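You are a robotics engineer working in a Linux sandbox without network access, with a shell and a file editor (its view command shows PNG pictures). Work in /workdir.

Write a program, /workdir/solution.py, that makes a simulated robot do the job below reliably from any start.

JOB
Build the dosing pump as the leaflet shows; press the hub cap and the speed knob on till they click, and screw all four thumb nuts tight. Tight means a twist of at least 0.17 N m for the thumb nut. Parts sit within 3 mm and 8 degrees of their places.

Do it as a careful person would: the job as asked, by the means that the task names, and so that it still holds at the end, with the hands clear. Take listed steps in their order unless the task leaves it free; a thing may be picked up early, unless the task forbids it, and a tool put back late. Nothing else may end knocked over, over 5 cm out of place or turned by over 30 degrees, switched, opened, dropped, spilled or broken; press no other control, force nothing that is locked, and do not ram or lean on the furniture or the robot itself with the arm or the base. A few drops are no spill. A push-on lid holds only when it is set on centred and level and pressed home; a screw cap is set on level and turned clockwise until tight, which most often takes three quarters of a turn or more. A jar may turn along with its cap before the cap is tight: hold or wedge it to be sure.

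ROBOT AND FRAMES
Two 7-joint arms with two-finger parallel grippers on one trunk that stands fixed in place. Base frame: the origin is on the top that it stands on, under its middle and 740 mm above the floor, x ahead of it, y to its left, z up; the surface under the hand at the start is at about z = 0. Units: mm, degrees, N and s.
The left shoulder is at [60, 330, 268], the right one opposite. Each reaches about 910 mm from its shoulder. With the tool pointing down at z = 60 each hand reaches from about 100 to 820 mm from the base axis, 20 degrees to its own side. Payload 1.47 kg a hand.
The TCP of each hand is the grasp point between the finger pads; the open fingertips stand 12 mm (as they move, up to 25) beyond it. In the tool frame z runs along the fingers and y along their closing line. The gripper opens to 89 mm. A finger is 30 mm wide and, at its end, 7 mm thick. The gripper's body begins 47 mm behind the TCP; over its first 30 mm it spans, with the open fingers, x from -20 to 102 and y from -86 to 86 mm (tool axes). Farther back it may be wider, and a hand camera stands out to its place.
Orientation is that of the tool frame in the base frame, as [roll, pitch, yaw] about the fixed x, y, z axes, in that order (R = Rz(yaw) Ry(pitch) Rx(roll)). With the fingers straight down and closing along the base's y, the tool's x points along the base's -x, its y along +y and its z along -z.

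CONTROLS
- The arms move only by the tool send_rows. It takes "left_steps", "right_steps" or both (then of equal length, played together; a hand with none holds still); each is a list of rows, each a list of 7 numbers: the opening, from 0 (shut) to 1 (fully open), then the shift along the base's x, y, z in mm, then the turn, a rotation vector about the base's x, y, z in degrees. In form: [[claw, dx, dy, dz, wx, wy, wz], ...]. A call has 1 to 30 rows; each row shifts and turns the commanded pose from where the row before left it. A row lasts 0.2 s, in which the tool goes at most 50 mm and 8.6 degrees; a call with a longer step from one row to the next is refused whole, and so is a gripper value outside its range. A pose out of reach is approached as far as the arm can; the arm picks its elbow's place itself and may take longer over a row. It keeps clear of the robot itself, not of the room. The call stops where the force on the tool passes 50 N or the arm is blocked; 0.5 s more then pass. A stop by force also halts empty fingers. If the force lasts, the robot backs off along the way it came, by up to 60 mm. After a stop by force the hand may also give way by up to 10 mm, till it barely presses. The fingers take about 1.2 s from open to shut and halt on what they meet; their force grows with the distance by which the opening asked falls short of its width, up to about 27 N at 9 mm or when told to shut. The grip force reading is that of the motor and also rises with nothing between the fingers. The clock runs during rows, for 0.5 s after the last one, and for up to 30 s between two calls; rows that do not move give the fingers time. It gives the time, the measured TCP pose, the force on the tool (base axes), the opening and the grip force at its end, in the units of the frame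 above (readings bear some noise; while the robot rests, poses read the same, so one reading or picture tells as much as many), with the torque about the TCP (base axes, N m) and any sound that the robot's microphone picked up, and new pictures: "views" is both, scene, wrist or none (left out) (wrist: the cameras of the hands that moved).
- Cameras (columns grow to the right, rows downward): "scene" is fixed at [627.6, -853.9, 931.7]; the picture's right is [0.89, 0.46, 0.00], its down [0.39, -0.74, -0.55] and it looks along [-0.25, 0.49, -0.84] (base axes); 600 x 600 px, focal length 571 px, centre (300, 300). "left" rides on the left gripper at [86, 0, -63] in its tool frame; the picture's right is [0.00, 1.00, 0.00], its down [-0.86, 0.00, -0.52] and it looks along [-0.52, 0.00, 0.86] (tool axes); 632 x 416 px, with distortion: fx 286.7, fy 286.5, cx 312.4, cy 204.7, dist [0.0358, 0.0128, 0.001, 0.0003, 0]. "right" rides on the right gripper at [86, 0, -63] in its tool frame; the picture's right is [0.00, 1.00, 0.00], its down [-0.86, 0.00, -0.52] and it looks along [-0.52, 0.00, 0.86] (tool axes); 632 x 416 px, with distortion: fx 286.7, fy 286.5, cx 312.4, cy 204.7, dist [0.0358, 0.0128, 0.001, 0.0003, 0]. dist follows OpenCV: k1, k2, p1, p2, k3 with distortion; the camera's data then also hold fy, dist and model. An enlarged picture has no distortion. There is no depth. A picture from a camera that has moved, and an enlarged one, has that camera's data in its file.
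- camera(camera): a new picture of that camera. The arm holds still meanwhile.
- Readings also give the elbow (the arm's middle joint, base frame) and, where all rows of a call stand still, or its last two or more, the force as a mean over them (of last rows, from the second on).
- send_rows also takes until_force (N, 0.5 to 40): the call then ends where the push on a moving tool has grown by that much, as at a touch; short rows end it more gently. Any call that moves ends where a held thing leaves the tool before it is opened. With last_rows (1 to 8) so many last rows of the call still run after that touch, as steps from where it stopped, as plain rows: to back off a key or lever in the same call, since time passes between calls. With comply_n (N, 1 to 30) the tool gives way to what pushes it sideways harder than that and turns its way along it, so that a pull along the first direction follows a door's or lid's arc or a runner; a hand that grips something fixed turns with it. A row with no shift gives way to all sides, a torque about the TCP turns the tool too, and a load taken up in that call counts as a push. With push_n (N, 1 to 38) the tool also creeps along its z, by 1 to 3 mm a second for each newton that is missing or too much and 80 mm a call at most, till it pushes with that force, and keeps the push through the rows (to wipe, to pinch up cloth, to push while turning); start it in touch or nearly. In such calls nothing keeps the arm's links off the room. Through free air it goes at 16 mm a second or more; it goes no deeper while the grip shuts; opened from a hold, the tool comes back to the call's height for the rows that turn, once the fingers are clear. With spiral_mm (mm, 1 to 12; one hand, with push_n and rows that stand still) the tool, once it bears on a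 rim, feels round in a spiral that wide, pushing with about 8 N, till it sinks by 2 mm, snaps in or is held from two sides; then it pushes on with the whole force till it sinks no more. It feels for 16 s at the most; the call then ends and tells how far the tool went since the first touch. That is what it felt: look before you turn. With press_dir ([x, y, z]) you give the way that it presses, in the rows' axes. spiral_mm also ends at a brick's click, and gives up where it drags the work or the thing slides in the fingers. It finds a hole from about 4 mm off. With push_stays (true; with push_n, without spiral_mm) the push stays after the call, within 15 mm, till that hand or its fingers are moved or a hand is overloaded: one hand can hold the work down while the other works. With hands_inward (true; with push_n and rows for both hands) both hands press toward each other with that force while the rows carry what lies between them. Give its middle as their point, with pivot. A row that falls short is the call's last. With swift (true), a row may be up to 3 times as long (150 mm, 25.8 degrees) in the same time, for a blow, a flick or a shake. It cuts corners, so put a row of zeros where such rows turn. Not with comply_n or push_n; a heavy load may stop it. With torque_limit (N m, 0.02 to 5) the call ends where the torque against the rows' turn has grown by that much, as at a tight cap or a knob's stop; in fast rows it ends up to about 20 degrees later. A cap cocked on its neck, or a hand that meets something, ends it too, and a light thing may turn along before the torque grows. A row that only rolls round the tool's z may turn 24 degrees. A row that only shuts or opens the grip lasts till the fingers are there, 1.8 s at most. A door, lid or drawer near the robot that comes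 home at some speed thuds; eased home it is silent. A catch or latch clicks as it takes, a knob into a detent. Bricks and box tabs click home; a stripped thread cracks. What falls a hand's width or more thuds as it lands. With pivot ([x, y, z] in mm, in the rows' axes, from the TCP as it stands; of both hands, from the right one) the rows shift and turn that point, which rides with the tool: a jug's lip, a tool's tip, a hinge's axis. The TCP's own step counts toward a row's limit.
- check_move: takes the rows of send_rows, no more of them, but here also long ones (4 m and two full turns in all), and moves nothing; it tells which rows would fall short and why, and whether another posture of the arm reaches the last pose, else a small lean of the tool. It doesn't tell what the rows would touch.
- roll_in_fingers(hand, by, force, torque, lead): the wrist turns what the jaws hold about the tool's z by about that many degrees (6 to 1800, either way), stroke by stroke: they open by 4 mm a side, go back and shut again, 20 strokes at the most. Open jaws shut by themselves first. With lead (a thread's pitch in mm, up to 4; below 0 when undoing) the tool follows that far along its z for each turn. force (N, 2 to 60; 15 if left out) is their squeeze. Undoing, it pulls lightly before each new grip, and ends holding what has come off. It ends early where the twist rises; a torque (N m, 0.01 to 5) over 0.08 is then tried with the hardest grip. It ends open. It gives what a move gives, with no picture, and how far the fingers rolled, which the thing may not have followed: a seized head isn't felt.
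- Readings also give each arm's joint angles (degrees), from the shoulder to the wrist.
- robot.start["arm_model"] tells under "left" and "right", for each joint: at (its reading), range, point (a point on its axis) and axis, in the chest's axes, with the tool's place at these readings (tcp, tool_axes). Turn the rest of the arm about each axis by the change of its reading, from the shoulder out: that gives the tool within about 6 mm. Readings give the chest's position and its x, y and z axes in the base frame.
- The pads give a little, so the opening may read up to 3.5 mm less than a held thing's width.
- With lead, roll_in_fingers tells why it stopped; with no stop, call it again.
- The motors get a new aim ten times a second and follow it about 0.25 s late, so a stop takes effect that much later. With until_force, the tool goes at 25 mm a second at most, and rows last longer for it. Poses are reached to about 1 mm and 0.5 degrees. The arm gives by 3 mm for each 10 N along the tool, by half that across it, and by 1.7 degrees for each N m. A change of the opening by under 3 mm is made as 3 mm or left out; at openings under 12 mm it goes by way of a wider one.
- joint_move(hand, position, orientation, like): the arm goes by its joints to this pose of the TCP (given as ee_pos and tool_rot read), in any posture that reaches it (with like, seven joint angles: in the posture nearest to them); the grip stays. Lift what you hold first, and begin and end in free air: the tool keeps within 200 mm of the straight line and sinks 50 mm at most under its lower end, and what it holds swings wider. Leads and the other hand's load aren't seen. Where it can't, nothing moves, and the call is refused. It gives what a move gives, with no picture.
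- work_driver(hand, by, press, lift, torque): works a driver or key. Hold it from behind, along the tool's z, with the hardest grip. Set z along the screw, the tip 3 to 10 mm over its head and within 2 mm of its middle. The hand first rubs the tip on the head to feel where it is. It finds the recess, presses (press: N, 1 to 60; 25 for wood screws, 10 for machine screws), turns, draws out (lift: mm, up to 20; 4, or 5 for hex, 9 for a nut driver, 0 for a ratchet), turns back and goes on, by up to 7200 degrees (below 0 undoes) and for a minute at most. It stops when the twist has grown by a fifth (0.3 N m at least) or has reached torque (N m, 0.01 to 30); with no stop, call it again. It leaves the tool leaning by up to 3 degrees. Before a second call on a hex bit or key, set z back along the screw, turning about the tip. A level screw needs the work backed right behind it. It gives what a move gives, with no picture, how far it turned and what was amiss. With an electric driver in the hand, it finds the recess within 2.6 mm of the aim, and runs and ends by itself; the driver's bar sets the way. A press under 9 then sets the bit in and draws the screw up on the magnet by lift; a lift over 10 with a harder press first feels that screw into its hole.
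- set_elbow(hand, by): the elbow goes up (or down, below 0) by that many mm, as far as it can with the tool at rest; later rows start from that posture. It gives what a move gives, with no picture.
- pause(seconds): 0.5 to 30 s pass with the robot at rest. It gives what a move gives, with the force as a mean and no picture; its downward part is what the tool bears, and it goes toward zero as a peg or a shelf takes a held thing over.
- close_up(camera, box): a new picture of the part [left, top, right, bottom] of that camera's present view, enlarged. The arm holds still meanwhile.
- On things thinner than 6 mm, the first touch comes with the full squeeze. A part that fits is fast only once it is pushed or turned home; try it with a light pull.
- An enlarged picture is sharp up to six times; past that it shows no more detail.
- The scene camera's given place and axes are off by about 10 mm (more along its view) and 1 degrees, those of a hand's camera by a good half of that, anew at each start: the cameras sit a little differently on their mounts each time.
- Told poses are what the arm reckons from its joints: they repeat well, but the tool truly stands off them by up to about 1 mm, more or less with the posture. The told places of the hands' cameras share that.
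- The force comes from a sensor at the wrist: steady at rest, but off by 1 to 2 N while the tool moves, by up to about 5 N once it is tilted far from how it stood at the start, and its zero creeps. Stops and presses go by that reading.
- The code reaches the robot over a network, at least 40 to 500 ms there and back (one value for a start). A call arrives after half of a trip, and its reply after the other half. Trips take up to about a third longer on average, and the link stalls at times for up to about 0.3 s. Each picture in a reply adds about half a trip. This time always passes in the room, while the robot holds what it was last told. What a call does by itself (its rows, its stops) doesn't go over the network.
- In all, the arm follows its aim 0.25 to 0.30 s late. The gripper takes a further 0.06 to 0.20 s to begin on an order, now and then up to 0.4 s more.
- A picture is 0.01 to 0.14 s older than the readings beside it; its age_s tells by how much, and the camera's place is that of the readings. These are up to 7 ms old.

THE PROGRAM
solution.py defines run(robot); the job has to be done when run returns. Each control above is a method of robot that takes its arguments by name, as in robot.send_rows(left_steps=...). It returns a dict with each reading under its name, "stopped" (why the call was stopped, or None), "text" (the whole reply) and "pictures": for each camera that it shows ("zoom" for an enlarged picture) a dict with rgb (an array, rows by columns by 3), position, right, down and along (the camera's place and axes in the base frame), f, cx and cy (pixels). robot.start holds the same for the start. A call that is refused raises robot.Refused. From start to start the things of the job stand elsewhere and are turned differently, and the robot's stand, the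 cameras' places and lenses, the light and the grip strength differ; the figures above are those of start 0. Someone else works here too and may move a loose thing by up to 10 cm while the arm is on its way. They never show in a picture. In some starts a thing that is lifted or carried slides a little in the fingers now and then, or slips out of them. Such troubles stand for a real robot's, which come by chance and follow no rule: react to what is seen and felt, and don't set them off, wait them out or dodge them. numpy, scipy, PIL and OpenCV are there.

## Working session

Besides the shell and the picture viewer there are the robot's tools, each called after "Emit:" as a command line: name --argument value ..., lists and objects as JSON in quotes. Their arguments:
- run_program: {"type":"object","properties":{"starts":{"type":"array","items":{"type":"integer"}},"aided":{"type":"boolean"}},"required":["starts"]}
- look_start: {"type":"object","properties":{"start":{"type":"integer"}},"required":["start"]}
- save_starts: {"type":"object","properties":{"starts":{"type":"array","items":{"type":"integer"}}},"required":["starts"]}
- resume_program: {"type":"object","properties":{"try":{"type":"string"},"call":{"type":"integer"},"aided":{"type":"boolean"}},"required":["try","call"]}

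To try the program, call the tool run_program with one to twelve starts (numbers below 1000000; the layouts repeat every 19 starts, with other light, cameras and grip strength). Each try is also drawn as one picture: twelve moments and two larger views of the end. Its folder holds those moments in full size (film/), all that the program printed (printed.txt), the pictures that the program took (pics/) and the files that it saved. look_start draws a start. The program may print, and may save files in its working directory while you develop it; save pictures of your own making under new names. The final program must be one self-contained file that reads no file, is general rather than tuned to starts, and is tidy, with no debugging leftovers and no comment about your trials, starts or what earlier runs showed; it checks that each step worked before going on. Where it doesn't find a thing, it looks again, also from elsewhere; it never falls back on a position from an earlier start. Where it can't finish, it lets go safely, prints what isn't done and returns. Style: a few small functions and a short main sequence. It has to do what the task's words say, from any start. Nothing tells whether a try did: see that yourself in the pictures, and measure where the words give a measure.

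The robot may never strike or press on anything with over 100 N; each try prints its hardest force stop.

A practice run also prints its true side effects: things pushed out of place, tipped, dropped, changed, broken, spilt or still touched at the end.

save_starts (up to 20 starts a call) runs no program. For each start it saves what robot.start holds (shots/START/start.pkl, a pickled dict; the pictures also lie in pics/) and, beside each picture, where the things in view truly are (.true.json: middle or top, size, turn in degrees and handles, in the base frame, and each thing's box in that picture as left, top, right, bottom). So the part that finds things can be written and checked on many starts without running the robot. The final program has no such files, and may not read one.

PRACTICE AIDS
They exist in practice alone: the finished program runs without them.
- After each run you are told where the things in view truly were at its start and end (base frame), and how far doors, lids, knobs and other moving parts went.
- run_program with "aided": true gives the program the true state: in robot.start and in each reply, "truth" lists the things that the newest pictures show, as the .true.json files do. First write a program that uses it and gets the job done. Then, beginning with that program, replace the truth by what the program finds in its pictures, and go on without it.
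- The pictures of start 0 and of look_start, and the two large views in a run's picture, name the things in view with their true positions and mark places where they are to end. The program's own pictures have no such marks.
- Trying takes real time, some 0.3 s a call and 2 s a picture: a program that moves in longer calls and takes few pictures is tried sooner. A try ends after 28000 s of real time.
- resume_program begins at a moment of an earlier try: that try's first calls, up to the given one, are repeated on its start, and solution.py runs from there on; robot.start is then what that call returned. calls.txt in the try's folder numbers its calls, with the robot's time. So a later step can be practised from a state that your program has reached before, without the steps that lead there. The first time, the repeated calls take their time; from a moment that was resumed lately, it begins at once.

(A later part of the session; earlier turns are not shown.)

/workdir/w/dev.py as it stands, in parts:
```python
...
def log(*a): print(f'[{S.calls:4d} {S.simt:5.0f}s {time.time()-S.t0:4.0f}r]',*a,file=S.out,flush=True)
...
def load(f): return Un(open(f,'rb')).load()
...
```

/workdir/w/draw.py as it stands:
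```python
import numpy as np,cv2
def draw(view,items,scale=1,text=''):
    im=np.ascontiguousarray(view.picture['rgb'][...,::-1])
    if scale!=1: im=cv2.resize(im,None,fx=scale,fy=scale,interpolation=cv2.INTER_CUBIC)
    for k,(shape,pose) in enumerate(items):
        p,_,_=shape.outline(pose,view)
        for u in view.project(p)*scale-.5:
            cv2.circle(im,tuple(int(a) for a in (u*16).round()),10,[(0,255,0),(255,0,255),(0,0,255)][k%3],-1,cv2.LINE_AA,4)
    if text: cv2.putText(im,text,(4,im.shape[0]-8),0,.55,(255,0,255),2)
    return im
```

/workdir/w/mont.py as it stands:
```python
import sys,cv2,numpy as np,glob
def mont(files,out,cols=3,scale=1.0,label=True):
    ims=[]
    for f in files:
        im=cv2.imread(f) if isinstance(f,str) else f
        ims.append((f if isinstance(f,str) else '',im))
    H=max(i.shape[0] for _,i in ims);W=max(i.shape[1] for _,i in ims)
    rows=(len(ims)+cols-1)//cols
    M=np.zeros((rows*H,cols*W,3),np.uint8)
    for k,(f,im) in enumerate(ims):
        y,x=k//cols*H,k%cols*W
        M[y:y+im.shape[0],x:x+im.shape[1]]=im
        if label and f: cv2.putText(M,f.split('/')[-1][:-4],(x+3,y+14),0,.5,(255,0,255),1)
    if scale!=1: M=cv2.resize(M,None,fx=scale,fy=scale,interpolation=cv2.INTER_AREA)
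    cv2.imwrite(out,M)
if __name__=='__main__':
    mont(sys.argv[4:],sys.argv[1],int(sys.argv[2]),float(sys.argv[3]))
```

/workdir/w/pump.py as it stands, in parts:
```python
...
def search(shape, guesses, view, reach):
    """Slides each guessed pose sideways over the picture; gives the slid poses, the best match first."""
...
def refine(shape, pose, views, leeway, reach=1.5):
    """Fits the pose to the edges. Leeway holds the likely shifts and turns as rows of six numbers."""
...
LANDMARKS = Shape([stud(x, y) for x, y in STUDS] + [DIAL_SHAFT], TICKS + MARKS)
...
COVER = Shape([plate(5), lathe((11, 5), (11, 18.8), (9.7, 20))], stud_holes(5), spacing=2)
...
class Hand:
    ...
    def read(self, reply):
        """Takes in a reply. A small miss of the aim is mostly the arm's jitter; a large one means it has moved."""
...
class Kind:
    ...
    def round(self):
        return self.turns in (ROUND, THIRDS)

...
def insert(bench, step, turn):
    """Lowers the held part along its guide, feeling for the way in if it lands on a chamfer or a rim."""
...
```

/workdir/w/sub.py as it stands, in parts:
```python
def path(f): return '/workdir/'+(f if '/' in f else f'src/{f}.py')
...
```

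View /tmp/m.png

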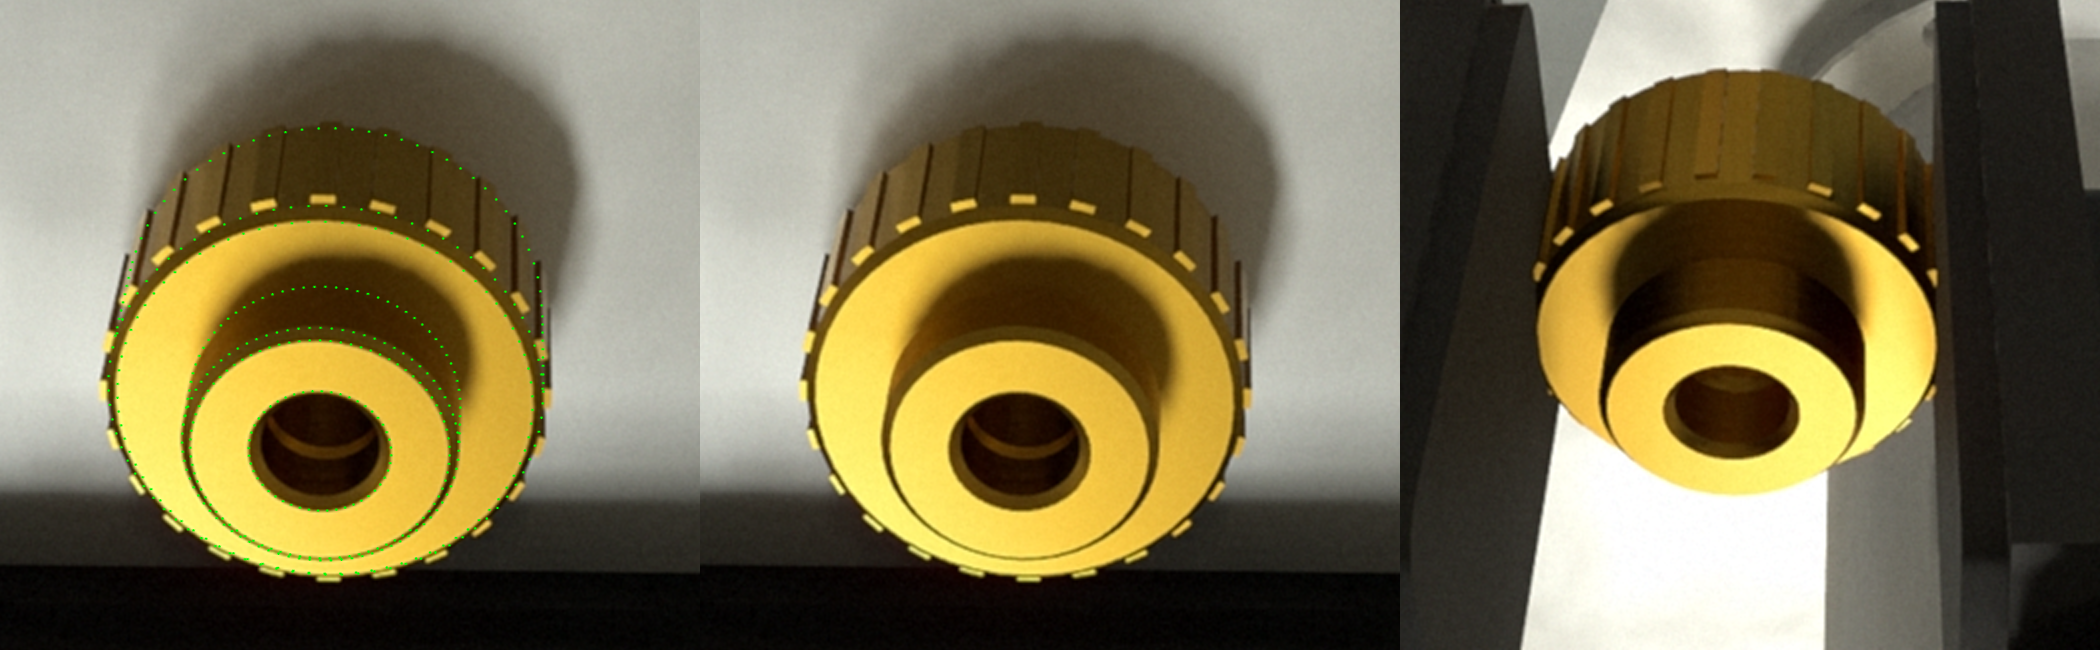

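```bash
cd /workdir; cat > w/cut.sh <<'E'
#!/bin/bash
sed -n "$2,$3p" runs/$1/log.txt | sed "s/np.float64//g; s/{'hand': 'right', 'position'.*}//; s/send_rows //; s/'until_force'/uf/; s/ T \[[^]]*\]//; s/no clear posture.*//; s/ \+[0-9]*r\]/]/" | cut -c1-${W:-170}
E
chmod +x w/cut.sh; grep -n "Trying again\|=== " runs/054_start231/log.txt | head -40
```

```text
199:[ 121   270s  795r] === STEP 0 thrust washer
219:[ 144   303s  820r] === STEP 1 drive disc
238:[ 166   337s  863r] === STEP 2 roller pin
258:[ 189   370s  902r] === STEP 3 roller pin
278:[ 213   404s  946r] === STEP 4 roller pin
296:[ 237   440s  987r] === STEP 5 roller
315:[ 259   473s 1025r] === STEP 6 roller
337:[ 284   511s 1073r] === STEP 7 roller
380:[ 333   589s 1154r] === STEP 8 keeper disc
399:[ 355   619s 1187r] === STEP 9 hub cap
423:[ 386   662s 1237r] === STEP 10 track housing
443:[ 409   698s 1277r] === STEP 11 inlet fitting
462:[ 431   743s 1334r] === STEP 12 outlet fitting
481:[ 455   781s 1386r] === STEP 13 cover
493:Trying again, since the pump is not where it was.
516:Trying again, since the pump is not where it was.
539:Trying again, since the pump is not where it was.
609:Trying again, since the pump is not where it was.
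639:[ 655  1102s 1792r] === STEP 14 thumb nut
713:[ 732  1151s 1894r] === STEP 15 thumb nut
787:[ 808  1194s 1978r] === STEP 16 thumb nut
861:[ 884  1234s 2043r] === STEP 17 thumb nut
961:[ 993  1322s 2174r] === STEP 18 speed knob
```

```bash
cd /workdir; w/cut.sh 054_start231 481 520; echo ...; w/cut.sh 054_start231 596 665
```

```text
[ 455   781s] === STEP 13 cover
[ 458   783s] direct cover (722.8,-387.4,20.1 y40.1 l0.0) ('pick', '(722.8,-387.4,52.2 roll180 tilt-0.0 wr665)', 'turn', 270)
[ 462   793s]   travel -> (722.6,-386.5,111.8 roll180 tilt-0.1 wr666) [-4. 46. -0. 69.  0. 65. -0.]
[ 463   793s]   fit#177 COVER (723.0,-387.7,20.1 y130.2 l0.0) d=[ 0.27 -0.34  0.  ] t=[0.   0.   0.05] share=0.75 spread=0.75 len=747
[ 465   797s]   n=6 {uf: 6} [ 723.1 -387.4   52.1] w 28.0 F [-0.1  0.2  0.4] 
[ 465   797s]   feel left 0.3 off goal [ 0.06  0.29 -0.1 ] [ 0.21  0.08 -0.28]
[ 467   800s] taken w 22.0 hold [-0.13  0.   32.36] nominal [ 0.   -0.   32.06]
[ 469   806s]   travel -> (354.8,-292.6,216.4 roll185 tilt-0.1 wr298) [  3. -34.   4. 150.   2.  65.  -7.]
[ 470   806s]   fit#178 LANDMARKS (353.9,-292.8,0.5 y-122.7 l0.0) d=[0. 0. 0.] t=[0. 0. 0.] share=0.00 spread=0.00 len=0
[ 471   806s]   fit#179 LANDMARKS (353.9,-292.8,0.5 y-122.7 l0.0) d=[0. 0. 0.] t=[0. 0. 0.] share=0.00 spread=0.00 len=0
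[ 473   809s]   travel -> (337.8,-318.5,329.8 roll180 tilt0.1 wr278) [ -1. -40.   2. 134.   1.  85.  -2.]
[ 474   809s]   fit#180 MOTOR (354.3,-293.0,1.1 y-122.6 l0.0) d=[ 10.92 -11.75   0.62] t=[ 0.    0.   30.12] share=0.60 spread=0.60 len=1424
Trying again, since the pump is not where it was.
[ 479   820s]   travel -> (453.3,-678.5,93.7 roll180 tilt0.1 wr525) [-26.  21. -17. 114.   8.  46.  -5.]
[ 480   820s]   fit#181 COVER (452.8,-678.3,61.1 y93.3 l0.4) d=[-0.38  0.21 -0.2 ] t=[-0.2  -0.14  0.07] share=0.71 spread=0.71 len=615
[ 480   820s] hold [-0.52  0.11 32.56] axis [ -0.24  -0.05 -57.3 ] w 22.0
[ 482   825s]   n=12 {uf: 3} [ 453.7 -678.8   32.2] w 22.0 F [0.2 0.1 0.7] stopped in row 12 TOUCH
[ 482   825s]   feel left 2.6 off goal [0.41 0.25 2.51] [-0.15 -0.03 -0.15]
[ 487   834s]   joint_move n=0  [ 404.9 -635.   340.4] w 28.0 F [0.3 0.2 0.4] J [-39.  -4.  -3. 102.  -0.  81.   0.] 
[ 489   836s]   travel -> (453.3,-678.1,178.8 roll180 tilt-0.1 wr526) [-38.  13.  -4. 109.   1.  58.  -1.]
[ 490   836s]   fit#182 COVER (453.7,-678.6,0.1 y3.4 l0.0) d=[ 0.52 -0.09  0.  ] t=[0.   0.   3.41] share=0.75 spread=0.74 len=814
[ 490   836s]   fit#183 COVER (453.7,-678.6,0.1 y3.4 l0.0) d=[-0. -0.  0.] t=[0.   0.   0.01] share=0.75 spread=0.74 len=814
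[ 490   836s] noted cover (453.7,-678.6,0.1 y3.4 l0.0)
[ 490   836s] examine cover [ 453.16 -678.5     0.13] -> ('cover', array([ 453.69, -678.6 ,   10.1 ]), '(453.7,-678.6,0.1 y3.4 l0.0)')
[ 493   839s] direct cover (453.7,-678.6,0.1 y3.4 l0.0) ('pick', '(453.7,-678.6,32.2 roll180 tilt-0.0 wr526)', 'turn', 270)
[ 496   842s]   travel -> (453.4,-678.4,92.2 roll180 tilt-0.1 wr526) [-40.  20.  -1. 114.   1.  46.  -0.]
[ 497   842s]   fit#184 COVER (453.8,-678.4,0.1 y93.4 l0.0) d=[0.13 0.24 0.  ] t=[0.   0.   0.03] share=0.72 spread=0.72 len=742
[ 499   846s]   n=6 {uf: 6} [ 454.4 -678.3   31.4] w 27.6 F [-0.3  0.4  0.1] 
[ 499   846s]   feel left 1.0 off goal [ 0.58  0.05 -0.76] [ 0.   -0.    0.16]
[ 501   849s] taken w 22.0 hold [-0.4  0.  31.5] nominal [ 0.   -0.   32.06]
[ 503   855s]   travel -> (353.9,-292.9,213.8 roll185 tilt0.0 wr296) [-12. -36.  16. 150.  11.  65. -14.]
[ 504   855s]   fit#185 LANDMARKS (353.9,-292.8,0.5 y-122.7 l0.0) d=[0. 0. 0.] t=[0. 0. 0.] share=0.00 spread=0.00 len=0
[ 505   855s]   fit#186 LANDMARKS (353.9,-292.8,0.5 y-122.7 l0.0) d=[0. 0. 0.] t=[0. 0. 0.] share=0.00 spread=0.00 len=0
[ 507   859s]   travel -> (338.1,-318.6,329.5 roll180 tilt0.1 wr278) [-15. -41.  12. 134.   8.  86.  -9.]
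[ 508   859s]   fit#187 MOTOR (353.8,-292.8,0.9 y-122.6 l0.0) d=[ 10.45 -11.54   0.45] t=[ 0.    0.   30.13] share=0.60 spread=0.60 len=1429
Trying again, since the pump is not where it was.
[ 513   870s]   travel -> (452.6,-679.3,92.5 roll180 tilt-0.0 wr525) [-39.  20.  -3. 114.   1.  46.  -1.]
[ 514   870s]   fit#188 COVER (451.8,-678.5,60.8 y93.3 l0.2) d=[-0.51  0.56 -0.16] t=[ 0.   -0.15 -0.11] share=0.70 spread=0.69 len=613
[ 514   870s] hold [-1.13 -0.09 31.66] axis [ -0.11   0.1  -57.3 ] w 22.0
[ 516   875s]   n=12 {uf: 3} [ 453.8 -679.7   31.6] w 22.0 F [-0.3  0.2  0.4] stopped in row 12 TOUCH
...
[ 599  1016s] noted speed knob (388.4,-54.1,0.1 y-0.8 l0.0)
[ 599  1016s] examine speed knob [388.   -55.     0.13] -> ('speed knob', array([388.36, -54.09,   9.1 ]), '(388.4,-54.1,0.1 y-0.8 l0.0)')
[ 602  1019s] direct cover (453.0,-678.3,0.1 y3.4 l0.0) ('pick', '(453.0,-678.3,32.2 roll180 tilt-0.0 wr525)', 'turn', 270)
[ 605  1026s]   travel -> (451.9,-678.2,92.0 roll180 tilt-0.1 wr525) [-21.  22. -22. 114.  11.  46.  -8.]
[ 606  1026s]   fit#220 COVER (452.9,-678.9,0.1 y93.4 l0.0) d=[-0.12 -0.52  0.  ] t=[0.   0.   0.01] share=0.74 spread=0.73 len=744
[ 608  1030s]   n=7 {uf: 6} [ 453.1 -678.6   32. ] w 28.0 F [-0.2  0.3  0.1] 
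[ 608  1030s]   feel left 0.4 off goal [ 0.24  0.26 -0.16] [0.13 0.15 0.11]
[ 610  1033s] taken w 22.0 hold [-0.07  0.   32.1 ] nominal [ 0.   -0.   32.06]
[ 612  1039s]   travel -> (353.4,-293.3,215.8 roll185 tilt-0.0 wr296) [  9. -34.  -2. 150.  -1.  65.  -4.]
[ 613  1039s]   fit#221 LANDMARKS (353.9,-292.8,0.5 y-122.7 l0.0) d=[0. 0. 0.] t=[0. 0. 0.] share=0.00 spread=0.00 len=0
[ 614  1039s]   fit#222 LANDMARKS (353.9,-292.8,0.5 y-122.7 l0.0) d=[0. 0. 0.] t=[0. 0. 0.] share=0.00 spread=0.00 len=0
[ 616  1043s]   travel -> (336.8,-318.1,329.8 roll180 tilt-0.1 wr278) [  5. -40.  -2. 134.  -1.  85.   1.]
[ 617  1043s]   fit#223 MOTOR (354.3,-293.1,0.9 y-122.6 l0.0) d=[ 10.9  -11.83   0.48] t=[ 0.    0.   30.12] share=0.62 spread=0.61 len=1412
Trying again, since the pump is not where it was.
[ 622  1054s]   travel -> (453.1,-678.6,93.1 roll180 tilt-0.1 wr526) [-21.  22. -22. 114.  11.  46.  -8.]
[ 623  1054s]   fit#224 COVER (452.9,-677.9,60.6 y93.0 l0.2) d=[-0.17  0.59 -0.4 ] t=[-0.07 -0.24 -0.18] share=0.67 spread=0.67 len=619
[ 623  1054s] hold [-0.55 -0.34 32.51] axis [ -0.23   0.11 -57.3 ] w 22.0
[ 625  1059s]   n=12 {uf: 3} [ 453.1 -679.4   32. ] w 22.0 F [-0.3  0.6  0.7] stopped in row 12 TOUCH
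[ 625  1059s]   feel left 2.4 off goal [0.32 0.09 2.36] [-0.02 -0.11 -0.26]
[ 630  1068s]   joint_move n=0  [ 403.9 -635.6  340.6] w 28.0 F [-0.1  0.3  0.2] J [-39.  -4.  -3. 103.  -0.  81.   0.] 
[ 632  1071s]   travel -> (452.9,-678.3,178.8 roll180 tilt-0.1 wr526) [-38.  13.  -4. 109.   1.  58.  -1.]
[ 633  1071s]   fit#225 COVER (453.6,-679.1,0.1 y2.9 l0.0) d=[ 0.7  -0.36  0.  ] t=[0.   0.   2.94] share=0.69 spread=0.69 len=815
[ 633  1071s]   fit#226 COVER (453.6,-679.1,0.1 y2.9 l0.0) d=[ 0.01 -0.04  0.  ] t=[ 0.    0.   -0.04] share=0.68 spread=0.68 len=815
[ 633  1071s] noted cover (453.6,-679.1,0.1 y2.9 l0.0)
[ 633  1071s] examine cover [ 452.85 -678.74    0.13] -> ('cover', array([ 453.56, -679.14,   10.1 ]), '(453.6,-679.1,0.1 y2.9 l0.0)')
[ 636  1074s] direct cover (453.6,-679.1,0.1 y2.9 l0.0) ('pick', '(453.6,-679.1,32.2 roll179 tilt-0.0 wr526)', 'turn', 270)
[ 639  1077s]   travel -> (453.7,-679.8,92.3 roll180 tilt-0.1 wr527) [-40.  21.  -1. 114.   1.  46.  -0.]
[ 640  1077s]   fit#227 COVER (453.6,-679.3,0.1 y93.1 l0.0) d=[ 0.04 -0.13  0.  ] t=[0.   0.   0.19] share=0.72 spread=0.72 len=741
[ 642  1081s]   n=7 {uf: 6} [ 454.2 -679.9   32.1] w 27.6 F [-0.1  0.2  0.3] 
[ 642  1081s]   feel left 0.9 off goal [ 0.6  -0.63 -0.06] [ 0.06  0.22 -0.1 ]
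[ 644  1084s] taken w 22.0 hold [-0.73  0.   31.9 ] nominal [ 0.   -0.   32.06]
[ 646  1091s]   travel -> (354.0,-292.8,215.5 roll185 tilt-0.1 wr297) [-11. -36.  16. 150.  10.  66. -14.]
[ 647  1091s]   fit#228 LANDMARKS (353.7,-293.5,0.5 y-122.5 l0.0) d=[-0.06 -0.75  0.03] t=[0.   0.   0.25] share=0.77 spread=0.45 len=9
[ 648  1091s]   fit#229 LANDMARKS (354.0,-293.0,0.5 y-122.4 l0.0) d=[ 0.26 -0.25 -0.  ] t=[0.   0.   0.28] share=0.58 spread=0.39 len=13
[ 649  1091s]   fit#230 COVER (353.7,-292.5,183.5 y147.1 l0.5) d=[ 0.45  0.27 -0.15] t=[ 0.24 -0.35 -0.03] share=0.65 spread=0.65 len=615
[ 649  1091s] hold [-0.17 -0.2  32.05] axis [ -0.4    0.16 -57.3 ] w 22.0
[ 649  1091s] aim (354.4,-293.0,150.5 roll185 tilt-0.4 wr299)
[ 651  1096s]   n=9 {uf: 6} [ 354.4 -292.8  166.7] w 22.0 F [-0.3  0.4 -0.3] 
[ 651  1096s]   feel left 0.3 off goal [-0.02  0.21 16.2 ] [-0.01 -0.08  0.02]
[ 652  1099s]   n=10 {uf: 6} [ 354.5 -292.7  150.1] w 22.0 F [-0.8  0.4  0.6] stopped in row 10 TOUCH
[ 652  1099s]   feel left 2.6 off goal [ 0.08  0.31 -0.4 ] [-0.01 -0.06 -0.09]
[ 655  1102s]   fit#231 COVER (354.3,-292.4,118.2 y-122.3 l0.6) d=[ 0.33  0.45 -0.21] t=[-0.41 -0.42  0.43] share=0.62 spread=0.62 len=697
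[ 655  1102s] CHECKPOINT 14 call 655
[ 655  1102s] === STEP 14 thumb nut
[ 657  1103s]   check: (row 13: the arm is stretched; short by 35.0 mm and 3.0 degrees; 
[ 658  1103s]   check: (row 11: the arm is stretched; short by 16.0 mm and 2.0 degrees; 
[ 659  1103s]   check: (row 12: the arm is stretched; short by 20.0 mm and 1.0 degrees; 
[ 660  1103s]   check: (row 13: the arm is stretched; short by 34.0 mm and 2.0 degrees; 
[ 661  1103s]   check: (row 11: the arm is stretched; short by 16.0 mm and 1.0 degrees; 
[ 662  1103s]   check: (row 12: the arm is stretched; short by 20.0 mm and 1.0 degrees; 
[ 663  1103s]   check: (row 13: the arm is stretched; short by 34.0 mm and 1.0 degrees; 
[ 664  1103s]   check: (row 11: the arm is stretched; short by 15.0 mm and 1.0 degrees; 
[ 665  1103s]   check: (row 12: the arm is stretched; short by 19.0 mm and 1.0 degrees; 
[ 666  1103s]   check: (row 13: the arm is stretched; short by 34.0 mm and 0.0 degrees; 
[ 667  1103s]   check: (row 11: the arm is stretched; short by 16.0 mm and 0.0 degrees; 
[ 668  1103s]   check: (row 12: the arm is stretched; short by 19.0 mm and 0.0 degrees; 
[ 669  1103s]   check: (row 13: the arm is stretched; short by 36.0 mm and 1.0 degrees; 
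[ 670  1103s]   check: (row 12: the arm is stretched; short by 20.0 mm and 1.0 degrees; 
[ 671  1103s]   check: (row 13: the arm is stretched; short by 21.0 mm and 0.0 degrees; 
[ 672  1103s]   check: (row 13: the arm is stretched; short by 37.0 mm and 4.0 degrees; 
[ 673  1103s]   check: (row 11: the arm is stretched; short by 17.0 mm and 2.0 degrees; 
[ 674  1103s]   check: (row 12: the arm is stretched; short by 21.0 mm and 2.0 degrees; 
[ 675  1103s]   check: (row 13: the arm is stretched; short by 41.0 mm and 3.0 degrees; 
[ 676  1103s]   check: (row 12: the arm is stretched; short by 23.0 mm and 2.0 degrees; 
[ 677  1103s]   check: (row 13: the arm is stretched; short by 30.0 mm and 2.0 degrees; 
[ 678  1103s]   check: (row 13: the arm is stretched; short by 41.0 mm and 4.0 degrees; 
[ 679  1103s]   check: (row 12: the arm is stretched; short by 23.0 mm and 3.0 degrees; 
[ 680  1103s]   check: (row 13: the arm is stretched; short by 30.0 mm and 3.0 degrees; 
[ 681  1103s]   check: (row 13: the arm is stretched; short by 41.0 mm and 2.0 degrees; 
[ 682  1103s]   check: (row 12: the arm is stretched; short by 23.0 mm and 1.0 degrees; 
```

```bash
cd /workdir; for d in runs/054_start*; do echo -n "$d "; awk '/=== STEP 13/{f=1} f&&/LANDMARKS/{print $0; n++} n>=2{exit}' $d/log.txt | sed 's/.*share/share/' | tr '\n' '|'; awk '/=== STEP 13/{f=1} f&&/ aim /{print $0; exit}' $d/log.txt | sed 's/.*aim//'; done; for d in runs/054_start*; do echo -n "$d "; awk '/=== STEP 10/{f=1} f&&/LANDMARKS/{print $0; n++} n>=2{exit}' $d/log.txt | sed 's/.*share/share/' | tr '\n' '|'; echo; done; python3 w/mont.py /tmp/m.png 3 1 runs/054_start231/fit{178,228,230}.jpg
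```

```text
runs/054_start211 share=0.59 spread=0.55 len=65|share=0.65 spread=0.61 len=65| (302.0,-374.7,148.9 roll192 tilt-0.1 wr247)
runs/054_start216 share=0.60 spread=0.57 len=116|share=0.59 spread=0.57 len=115| (409.2,-317.4,151.1 roll182 tilt-0.5 wr352)
runs/054_start219 share=0.78 spread=0.76 len=184|share=0.78 spread=0.76 len=184| (311.5,-282.3,149.9 roll169 tilt0.3 wr255)
runs/054_start220 share=0.76 spread=0.74 len=148|share=0.76 spread=0.74 len=148| (311.6,-283.2,151.3 roll170 tilt-0.1 wr256)
runs/054_start221 share=0.68 spread=0.64 len=53|share=0.62 spread=0.58 len=57| (297.6,-382.6,149.9 roll186 tilt-0.3 wr245)
runs/054_start224 share=0.65 spread=0.64 len=166|share=0.67 spread=0.65 len=166| (343.8,-255.8,152.8 roll136 tilt-0.0 wr293)
runs/054_start225 share=0.73 spread=0.72 len=221|share=0.72 spread=0.71 len=219| (288.1,-379.8,151.4 roll194 tilt-0.1 wr234)
runs/054_start227 share=0.71 spread=0.69 len=212|share=0.74 spread=0.73 len=218| (307.3,-295.6,151.0 roll142 tilt0.2 wr249)
runs/054_start229 share=0.68 spread=0.67 len=232|share=0.70 spread=0.69 len=231| (327.2,-342.4,150.4 roll219 tilt-0.0 wr268)
runs/054_start231 share=0.00 spread=0.00 len=0|share=0.00 spread=0.00 len=0| (354.4,-293.0,150.5 roll185 tilt-0.4 wr299)
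runs/054_start232 share=0.75 spread=0.74 len=228|share=0.75 spread=0.74 len=231| (237.2,-357.3,149.0 roll179 tilt-0.1 wr180)
runs/054_start234 share=0.74 spread=0.72 len=162|share=0.73 spread=0.71 len=163| (310.8,-282.5,149.5 roll170 tilt-0.2 wr256)
runs/054_start211 share=0.67 spread=0.66 len=231|share=0.68 spread=0.67 len=231|
runs/054_start216 share=0.70 spread=0.67 len=138|share=0.73 spread=0.70 len=138|
runs/054_start219 share=0.71 spread=0.70 len=243|share=0.70 spread=0.69 len=243|
runs/054_start220 share=0.64 spread=0.60 len=81|share=0.63 spread=0.59 len=80|
runs/054_start221 share=0.75 spread=0.74 len=334|share=0.74 spread=0.73 len=334|
runs/054_start224 share=0.61 spread=0.60 len=240|share=0.61 spread=0.60 len=239|
runs/054_start225 share=0.82 spread=0.80 len=179|share=0.80 spread=0.77 len=180|
runs/054_start227 share=0.77 spread=0.76 len=222|share=0.77 spread=0.75 len=222|
runs/054_start229 share=0.73 spread=0.70 len=111|share=0.72 spread=0.69 len=111|
runs/054_start231 share=0.80 spread=0.74 len=54|share=0.80 spread=0.74 len=53|
runs/054_start232 share=0.70 spread=0.69 len=244|share=0.71 spread=0.70 len=244|
runs/054_start234 share=0.69 spread=0.68 len=230|share=0.71 spread=0.70 len=229|
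```

View /tmp/m.png

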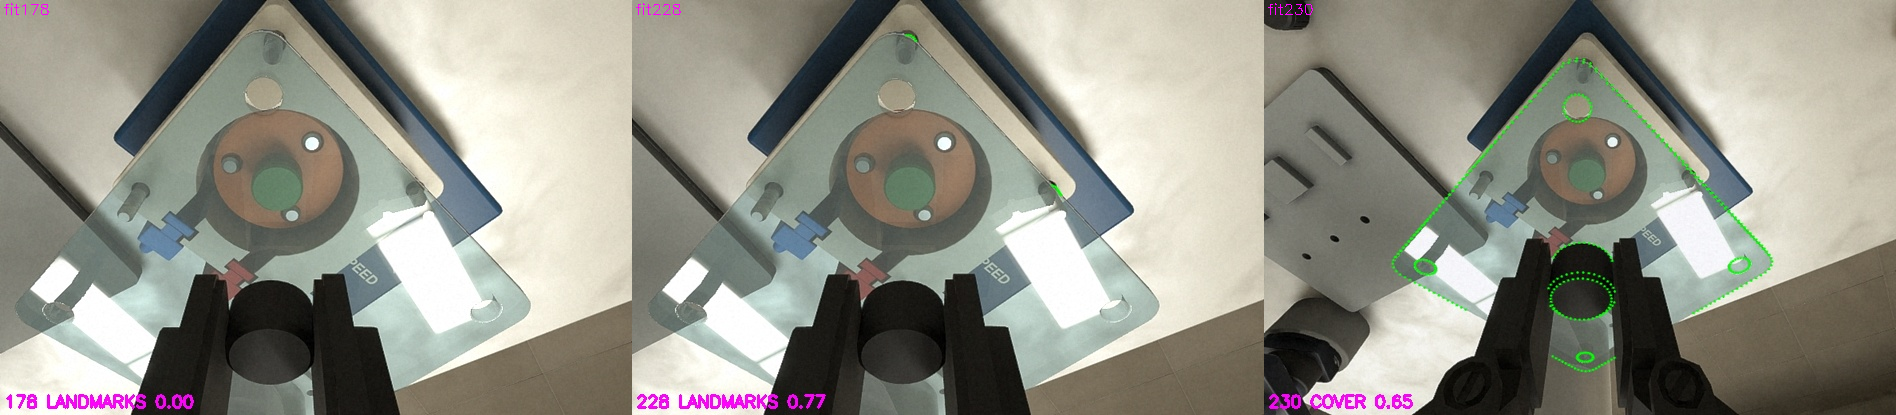

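```bash
cd /workdir; w/cut.sh 054_start231 683 735 | grep -v "check:" ; w/cut.sh 054_start231 861 961 | grep -v "check:"; for d in runs/054_start*; do echo -n "$d "; grep -c "check:" $d/log.txt; done; cat > /tmp/cov.py <<'E'
import sys,glob,re; sys.path.insert(0,'/workdir/w')
from dev import *
from pump import *
for d in sorted(glob.glob('/workdir/runs/054_start*')):
    L=open(d+'/log.txt').read().split('=== STEP 13')[1]
    n=int(re.search(r'\[ *(\d+) [^\]]*\]   fit#\d+ LANDMARKS',L).group(1))
    b,_,_=load(d+'/cp_13.pkl'); v=load(d+f'/view{n:04d}.pkl')[0]; m=b.pump[None].pose
    f=refine(LANDMARKS,m,[v],[2,2,.7,0,0,1])
    v.screens=[s for s in v.screens if s[0] is not COVER]
    g=refine(LANDMARKS,m,[v],[2,2,.7,0,0,1])
    print(d[-3:],(f.pose-m)[:3,3],round(f.spread,2),round(f.length),'|',(g.pose-m)[:3,3],round(g.spread,2),round(g.length))
E
python3 /tmp/cov.py
```

```text
[ 710  1103s] direct thumb nut (831.9,-501.1,0.1 y0.2 l0.0) None
[ 712  1103s] direct thumb nut (720.2,-608.5,0.1 y-0.3 l0.0) ('pick', '(715.9,-606.0,30.1 roll173 tilt-0.0 wr712)', 'turn', 285)
[ 715  1124s]   travel -> (716.2,-605.4,91.0 roll172 tilt-0.2 wr713) [-24.  64.   4.  41.  -4.  75.   9.]
[ 716  1124s]   fit#232 NUT (720.3,-609.0,0.1 y149.7 l0.0) d=[ 0.09 -0.48  0.  ] t=[0. 0. 0.] share=0.80 spread=0.79 len=210
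[ 719  1130s]   n=6 {uf: 6} [ 714.5 -606.4   29.8] w 30.8 F [-0.2  0.5  0.1] 
[ 719  1130s]   feel left 1.5 off goal [-1.47  0.04 -0.29] [ 0.05  0.09 -0.01]
[ 721  1134s] taken w 23.2 hold [ 6.2  0.  29.9] nominal [ 5.    0.   29.99]
[ 723  1142s]   travel -> (359.9,-346.2,213.2 roll165 tilt-0.3 wr302) [-17. -34.  13. 149.   8.  65.   8.]
[ 724  1142s]   fit#233 LANDMARKS (353.1,-292.9,0.1 y-122.8 l0.0) d=[-0.81 -0.06 -0.35] t=[ 0.    0.   -0.07] share=0.75 spread=0.74 len=275
[ 725  1142s]   fit#234 guide14 (353.3,-292.8,0.1 y-122.8 l0.0) d=[ 0.25  0.12 -0.01] t=[0. 0. 0.] share=0.79 spread=0.68 len=42
[ 726  1142s]   fit#235 NUT (365.4,-347.7,183.4 y162.1 l0.1) d=[-0.23  0.37  0.09] t=[ 0.07 -0.3  -0.01] share=0.89 spread=0.85 len=125
[ 726  1142s] hold [ 5.91 -0.31 29.81] axis [ -0.26   0.16 -57.3 ] w 23.2
[ 726  1142s] aim (359.7,-346.5,152.9 roll165 tilt-0.3 wr302)
[ 728  1146s]   n=8 {uf: 6} [ 359.9 -346.4  164.1] w 23.2 F [-0.2  0.3 -0.2] 
[ 728  1146s]   feel left 0.2 off goal [ 0.16  0.1  11.17] [ 0.04 -0.01 -0.09]
[ 729  1148s]   n=4 {uf: 6} [ 359.9 -346.3  158.9] w 23.2 F [-0.7  0.3  0.6] stopped in row 4 TOUCH
[ 729  1148s]   feel left 2.7 off goal [0.16 0.2  5.97] [ 0.03 -0.01 -0.07]
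[ 732  1151s]   fit#236 NUT (365.4,-348.1,129.4 y-122.8 l0.3) d=[ 0.37  0.04 -0.05] t=[ 0.25  0.02 -0.04] share=0.82 spread=0.81 len=210
[ 732  1151s] CHECKPOINT 15 call 732
[ 732  1151s] === STEP 15 thumb nut
[ 884  1234s] === STEP 17 thumb nut
[ 939  1236s] direct thumb nut (831.9,-501.1,0.1 y0.2 l0.0) None
[ 940  1236s] righting thumb nut (831.9,-501.1,0.1 y0.2 l0.0) ('pick', '(828.6,-499.2,30.6 roll159 tilt25.0 wr667)', 'w', (25.0), 'tipping', 0, 'cost', (3.3))
[ 943  1257s]   travel -> (806.7,-487.0,84.6 roll158 tilt24.8 wr645) [-11.  53.   1.  69. -16.  35.  30.]
[ 944  1257s]   fit#247 NUT (832.0,-501.2,0.1 y-0.0 l0.0) d=[ 0.01 -0.1   0.  ] t=[ 0.    0.   -0.17] share=0.75 spread=0.74 len=201
[ 947  1263s]   n=6 {uf: 6} [ 828.2 -499.3   31.6] w 30.4 F [-0.4  0.2  0.1] 
[ 947  1263s]   feel left 1.1 off goal [-0.41 -0.04  1.01] [-0.05 -0.09 -0.33]
[ 949  1267s] taken w 23.2 hold [-9.18 -0.   29.92] nominal [-9.38 -0.   29.27]
[ 953  1274s]   set_elbow n=0 {'hand': 'right', 'by': 200} [ 534.5 -314.4   91.4] w 23.2 F [-0.3  0.8 -0.3] J [-64.  14.  62. 140.  22.  18. -72.] OOR: row 1
[ 953  1274s]   travel -> (534.5,-314.4,91.4 roll238 tilt25.0 wr396) [-64.  14.  62. 140.  22.  18. -72.]
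[ 954  1274s]   fit#248 NUT (537.6,-311.1,61.0 y77.1 l0.2) d=[0.19 0.17 0.6 ] t=[-0.12  0.18 -0.05] share=0.71 spread=0.69 len=159
[ 954  1274s] hold [-8.72  0.02 29.47] axis [ 24.41   0.05 -51.84] w 23.2
[ 956  1278s]   n=12 {uf: 3} [ 534.5 -315.1   31.3] w 23.2 F [-0.4  0.9  0.4] stopped in row 12 TOUCH
[ 956  1278s]   feel left 3.9 off goal [ 0.39 -0.66  3.78] [-0.13 -0.13  0.03]
[ 961  1284s]   set_elbow n=0 {'hand': 'right', 'by': 200} [ 545.7 -325.2  110. ] w 29.2 F [-0.5  0.7  0. ] J [-60.  10.  57. 138.  17.  22. -60.] OOR: row 1
[ 963  1286s]   set_elbow n=0 {'hand': 'right', 'by': 200} [ 553.6 -336.3  122.1] w 29.2 F [-0.3  0.5  0.2] J [-52.   9.  50. 134.   5.  27. -39.] OOR: row 1
[ 965  1288s]   set_elbow n=0 {'hand': 'right', 'by': 200} [ 553.7 -337.6  122.4] w 29.2 F [-0.3  0.4  0.1] J [-46.  10.  44. 130.  -5.  33. -20.] OOR: row 1
[ 967  1291s]   set_elbow n=0 {'hand': 'right', 'by': 200} [ 547.3 -329.7  122.8] w 29.2 F [-0.3  0.2  0.1] J [-41.  11.  42. 127.  -9.  40.  -5.] OOR: row 1
[ 969  1293s]   set_elbow n=0 {'hand': 'right', 'by': 200} [ 537.7 -311.4  123.1] w 29.2 F [-0.4  0.2  0. ] J [-37.  12.  40. 124. -11.  48.   8.] OOR: row 1
[ 969  1293s]   travel -> (537.7,-311.4,123.1 roll180 tilt-0.2 wr479) [-37.  12.  40. 124. -11.  48.   8.]
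[ 970  1293s]   fit#249 NUT (537.6,-311.9,0.1 y-0.0 l0.0) d=[-0.2  -0.15  0.  ] t=[ 0.    0.   -0.03] share=0.75 spread=0.74 len=212
[ 970  1293s]   fit#250 ROLLER (535.5,-303.9,9.1 y9.3 l90.0) d=[-0.65 -2.04 -1.  ] t=[89.78  7.33  7.33] share=0.40 spread=0.35 len=146
[ 970  1293s]   fit#251 ROLLER (534.4,-320.2,10.1 y156.3 l73.0) d=[0.9  0.1  1.13] t=[  0.28 -50.65 135.54] share=0.39 spread=0.37 len=156
[ 970  1293s]   fit#252 NUT (537.6,-311.9,0.1 y-0.0 l0.0) d=[ 0. -0.  0.] t=[ 0.  0. -0.] share=0.74 spread=0.73 len=212
[ 970  1293s]   fit#253 ROLLER (534.5,-320.2,10.3 y156.2 l72.6) d=[ 0.09 -0.01  0.21] t=[-0.   -1.02 -0.09] share=0.40 spread=0.38 len=156
[ 970  1293s] noted thumb nut (537.6,-311.9,0.1 y-0.0 l0.0)
[ 970  1293s] examine thumb nut [ 537.78 -311.73    0.13] -> ('thumb nut', array([ 537.57, -311.88,    8.1 ]), '(537.6,-311.9,0.1 y-0.0 l0.0)')
[ 973  1297s] direct thumb nut (537.6,-311.9,0.1 y-0.0 l0.0) ('pick', '(537.6,-311.9,30.1 roll178 tilt-0.0 wr478)', 'turn', 315)
[ 977  1301s]   set_elbow n=0 {'hand': 'right', 'by': 200} [ 537.8 -311.6   90.1] w 29.2 F [-0.3  0.2  0.2] J [-35.  16.  38. 125. -14.  43.  12.] OOR: row 1
[ 977  1301s]   travel -> (537.8,-311.6,90.1 roll178 tilt0.0 wr478) [-35.  16.  38. 125. -14.  43.  12.]
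[ 978  1301s]   fit#254 NUT (537.4,-312.0,0.1 y-179.9 l0.0) d=[-0.18 -0.13  0.  ] t=[0.   0.   0.08] share=0.75 spread=0.74 len=209
[ 980  1305s]   n=6 {uf: 6} [ 537.9 -312.    29.8] w 29.2 F [-0.1  0.1  0.4] 
[ 980  1305s]   feel left 0.6 off goal [ 0.5   0.02 -0.29] [-0.1   0.1  -0.35]
[ 982  1308s] taken w 23.2 hold [-0.2  0.  29.4] nominal [ 0.    0.   29.99]
[ 984  1313s]   travel -> (298.9,-305.0,212.3 roll186 tilt0.2 wr239) [-24. -54.  25. 157.  21.  74. -27.]
[ 985  1313s]   fit#255 LANDMARKS (353.1,-293.1,0.2 y-122.8 l0.0) d=[-0.53 -0.17  0.15] t=[ 0.    0.   -0.14] share=0.76 spread=0.74 len=178
[ 986  1313s]   fit#256 guide17 (353.3,-292.9,0.2 y-122.8 l0.0) d=[ 0.16  0.2  -0.  ] t=[ 0.  0. -0.] share=0.81 spread=0.70 len=44
[ 987  1313s]   fit#257 NUT (299.4,-304.8,183.0 y-167.9 l0.3) d=[0.58 0.19 0.14] t=[-0.06 -0.08 -0.01] share=0.83 spread=0.80 len=123
[ 987  1313s] hold [ 0.41 -0.05 29.26] axis [ -0.07  -0.07 -57.3 ] w 23.2
[ 987  1313s] aim (297.7,-305.0,152.4 roll186 tilt-0.1 wr239)
[ 989  1318s]   n=8 {uf: 6} [ 298.  -304.9  164. ] w 23.2 F [-0.4  0.3 -0.3] 
[ 989  1318s]   feel left 0.7 off goal [ 0.34  0.07 11.57] [-0.01 -0.21 -0.07]
[ 990  1319s]   n=4 {uf: 6} [ 297.8 -305.4  158.7] w 23.2 F [0.  0.  0.8] stopped in row 4 TOUCH
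[ 990  1319s]   feel left 3.0 off goal [ 0.14 -0.43  6.27] [-0.05  0.04 -0.05]
[ 993  1322s]   fit#258 NUT (297.9,-304.7,129.3 y-122.8 l0.4) d=[ 0.14  0.3  -0.17] t=[-0.16  0.32  0.02] share=0.81 spread=0.79 len=209
[ 993  1322s] CHECKPOINT 18 call 993
[ 993  1322s] === STEP 18 speed knob
runs/054_start211 20
runs/054_start216 225
runs/054_start219 216
runs/054_start220 0
runs/054_start221 0
runs/054_start224 0
runs/054_start225 0
runs/054_start227 0
runs/054_start229 0
runs/054_start231 216
runs/054_start232 0
runs/054_start234 12
211 [-0.06 -0.32  0.02] 0.55 65 | [-0.18 -0.28  0.07] 0.51 319
216 [ 0.11  0.3  -0.12] 0.57 116 | [ 0.13  0.31 -0.06] 0.47 353
219 [-0.38 -0.14  0.25] 0.76 184 | [-0.38 -0.16  0.28] 0.57 359
220 [-0.25 -0.15  0.06] 0.74 148 | [-0.17 -0.11 -0.23] 0.58 357
221 [ 0.22 -0.1   0.01] 0.64 53 | [0.39 0.05 0.06] 0.5 352
224 [-0.05 -0.06 -0.05] 0.64 166 | [-0.05 -0.12 -0.27] 0.52 358
225 [-0.18  0.18 -0.08] 0.72 221 | [-0.13  0.1  -0.1 ] 0.58 391
227 [0.72 0.56 0.21] 0.69 212 | [0.72 0.39 0.22] 0.59 394
229 [-0.01  0.25  0.01] 0.67 232 | [ 0.07  0.2  -0.19] 0.55 399
231 [0. 0. 0.] 0 0 | [-0.35 -0.07 -0.05] 0.32 313
232 [-0.27 -0.27  0.18] 0.74 228 | [-0.23 -0.33  0.24] 0.59 393
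234 [ 0.18 -0.64  0.2 ] 0.72 162 | [ 0.16 -0.57  0.39] 0.57 357
```

```bash
cd /workdir; cat > /tmp/steep.py <<'E'
import glob,re
for d in sorted(glob.glob('/workdir/runs/0[345]*_start*')):
    try: L=open(d+'/log.txt').read().split('\n')
    except: continue
    for i,l in enumerate(L):
        m=re.search(r'travel -> \(.*tilt(-?[\d.]+)',l)
        if m and float(m.group(1))>50 and i+4<len(L) and ' hold ' in L[i+2]:
            k=[x for x in L[max(0,i-25):i] if 'righting' in x]
            t=re.search(r'\} \[ *([-\d.]+) +([-\d.]+) +([-\d.]+)',L[i+3]); f=re.search(r'left ([\d.]+)',L[i+4])
            nxt=[x for x in L[i:i+40] if ' noted ' in x][:1]
            print(d[-12:],m.group(1),t and t.group(3),f and f.group(1),L[i+2].split('hold')[1][:60],'|',nxt and nxt[0].split('noted')[1][:70])
E
python3 /tmp/steep.py | tail -70
```

```text
/031_start77 68.3 26. 3.6  [-15.39   0.26  29.04] axis [ 53.13  -1.51 -21.41] w 18.0 |  roller (425.5,-650.6,0.4 y0.1 l0.0)
/031_start77 67.7 25. 2.3  [-6.76 -0.56 21.42] axis [21.31  0.04 53.19] w 22.0 |  hub cap (417.9,-651.4,11.4 y93.3 l90.0)
/031_start77 68.0 25.6 3.2  [-15.94  -0.28  27.47] axis [ 53.16   0.42 -21.37] w 21.5 |  hub cap (424.1,-651.0,0.4 y-0.0 l0.0)
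/031_start81 67.8 25.7 3.9  [-14.42  -0.57  28.81] axis [ 53.     1.02 -21.75] w 18.0 |  roller (424.5,-651.6,0.5 y0.0 l0.0)
/031_start86 68.2 25.9 3.8  [-14.81   0.09  29.47] axis [ 53.09   0.61 -21.55] w 18.2 |  roller (425.6,-650.9,0.4 y0.1 l0.0)
/031_start94 68.0 24.1 3.6  [-12.82  -0.54  29.93] axis [ 53.06  -0.12 -21.62] w 18.0 |  roller (397.1,-622.5,0.3 y-0.1 l0.0)
/031_start94 68.2 25.3 3.2  [-6.44 -0.75 21.51] axis [21.23  0.09 53.22] w 22.0 |  hub cap (390.3,-622.4,11.3 y94.1 l90.0)
/031_start94 68.0 25.7 3.3  [-16.06  -0.15  27.62] axis [ 53.21  -1.25 -21.23] w 21.6 |  hub cap (396.5,-622.2,0.3 y-0.2 l0.0)
032_start104 68.0 24.2 3.4  [-14.5   -2.61  27.86] axis [ 53.36   0.38 -20.88] w 38.2 |  outlet fitting (535.9,-309.9,0.2 y62.2 l0.0)
032_start105 67.7 25.7 3.9  [-14.38  -0.41  29.87] axis [ 53.09   1.39 -21.5 ] w 17.9 |  roller (424.4,-652.2,0.3 y-0.2 l0.0)
032_start106 68.0 23.5 2.6  [-14.23   2.52  27.77] axis [ 53.12  -0.22 -21.47] w 38.4 |  outlet fitting (540.0,-370.0,0.3 y-124.4 l0.0)
032_start106 67.8 26. 5.2  [-15.26   0.42  25.61] axis [ 53.43  -0.34 -20.71] w 23.2 |  thumb nut (425.0,-650.4,0.3 y0.2 l0.0)
032_start107 67.9 26.5 3.6  [-15.22  -0.23  30.07] axis [ 52.97  -0.25 -21.84] w 18.0 |  roller (424.7,-650.1,0.4 y0.0 l0.0)
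032_start107 67.7 23.3 3.6  [-12.78  -2.57  27.9 ] axis [ 53.05   0.21 -21.66] w 38.4 |  inlet fitting (424.8,-647.5,0.4 y4.0 l0.0)
032_start110 68.5 23. 4.1  [-12.7    2.36  27.36] axis [ 53.33  -0.13 -20.96] w 38.4 |  inlet fitting (426.0,-483.4,0.1 y-142.3 l0.0)
/032_start99 57.4 36.4 1.9  [-24.61  -0.59  31.61] axis [ 48.02   0.32 -31.25] w 7.9 |  roller pin (395.9,-453.5,-0.4 y0.1 l0.0)
035_start123 66.6 23.9 4.2  [-13.45  -2.72  29.02] axis [ 52.96   0.03 -21.87] w 38.5 |  outlet fitting (534.5,-310.7,-0.9 y62.7 l0.0)
039_start127 67.8 31. 2.9  [-23.94   0.52  21.58] axis [ 53.05   0.53 -21.65] w 17.1 |  roller (424.7,-650.2,0.7 y-0.4 l0.0)
039_start127 68.0 25.6 4.1  [-13.37   3.1   29.  ] axis [ 53.11   0.09 -21.51] w 38.5 |  outlet fitting (424.8,-653.5,0.7 y-176.5 l0.0)
039_start130 68.2 23.5 3.1  [-13.65  -2.74  27.53] axis [ 53.23   0.36 -21.2 ] w 38.4 |  outlet fitting (451.9,-450.8,0.6 y42.4 l0.0)
054_start219 68.1 25.7 4.0  [-14.48  -0.93  29.96] axis [ 53.05   0.09 -21.65] w 18.0 |  roller (424.6,-651.4,0.0 y-0.2 l0.0)
054_start220 67.9 23.3 3.5  [-12.74   2.43  28.55] axis [ 53.13  -0.05 -21.46] w 38.4 |  outlet fitting (539.1,-370.7,0.3 y-124.5 l0.0)
054_start220 68.0 24.6 3.9  [-14.8   -0.09  25.37] axis [ 53.07  -0.24 -21.6 ] w 23.2 |  thumb nut (424.5,-650.3,0.3 y-0.3 l0.0)
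054_start221 68.0 26.6 4.6  [-15.3    0.17  30.01] axis [ 53.94  -0.68 -19.31] w 17.0 |  roller (425.5,-650.3,0.5 y-0.1 l0.0)
054_start221 67.6 23.3 3.5  [-12.49  -3.13  28.39] axis [ 53.01   0.24 -21.75] w 38.5 |  inlet fitting (424.0,-648.3,0.5 y3.6 l0.0)
054_start221 67.7 23.5 2.2  [-14.16   1.83  28.31] axis [ 53.07   0.07 -21.6 ] w 38.5 |  inlet fitting (425.0,-654.0,0.5 y-176.9 l0.0)
054_start224 67.5 23.6 3.6  [-12.84   2.57  28.57] axis [ 52.99  -0.36 -21.81] w 38.4 |  inlet fitting (426.2,-483.4,0.3 y-142.9 l0.0)
054_start225 68.1 23.4 4.4  [-12.2   -2.64  27.84] axis [ 53.2   -0.33 -21.28] w 38.5 |  outlet fitting (451.6,-451.0,0.4 y43.4 l0.0)
054_start227 68.2 25.3 3.1  [-15.01  -0.08  29.29] axis [ 53.16  -0.45 -21.38] w 18.0 |  roller (396.5,-621.1,0.5 y-0.2 l0.0)
054_start227 68.0 26. 2.9  [-15.94  -0.01  27.73] axis [ 52.66  -0.47 -22.59] w 21.8 |  hub cap (396.2,-621.7,0.5 y0.1 l0.0)
054_start227 67.5 28.4 2.9  [-20.99   0.04  22.94] axis [ 53.24  -0.38 -21.19] w 18.0 |  outlet fitting (427.4,-649.6,0.5 y-86.1 l0.0)
054_start229 68.6 27.1 4.2  [-15.77   0.66  29.57] axis [ 53.12  -1.07 -21.47] w 17.9 |  roller (424.7,-650.8,0.3 y-0.2 l0.0)
054_start229 68.6 24.6 2.7  [-15.73  -0.21  27.43] axis [ 53.24   0.1  -21.18] w 22.1 |  hub cap (424.9,-650.0,0.3 y0.1 l0.0)
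```

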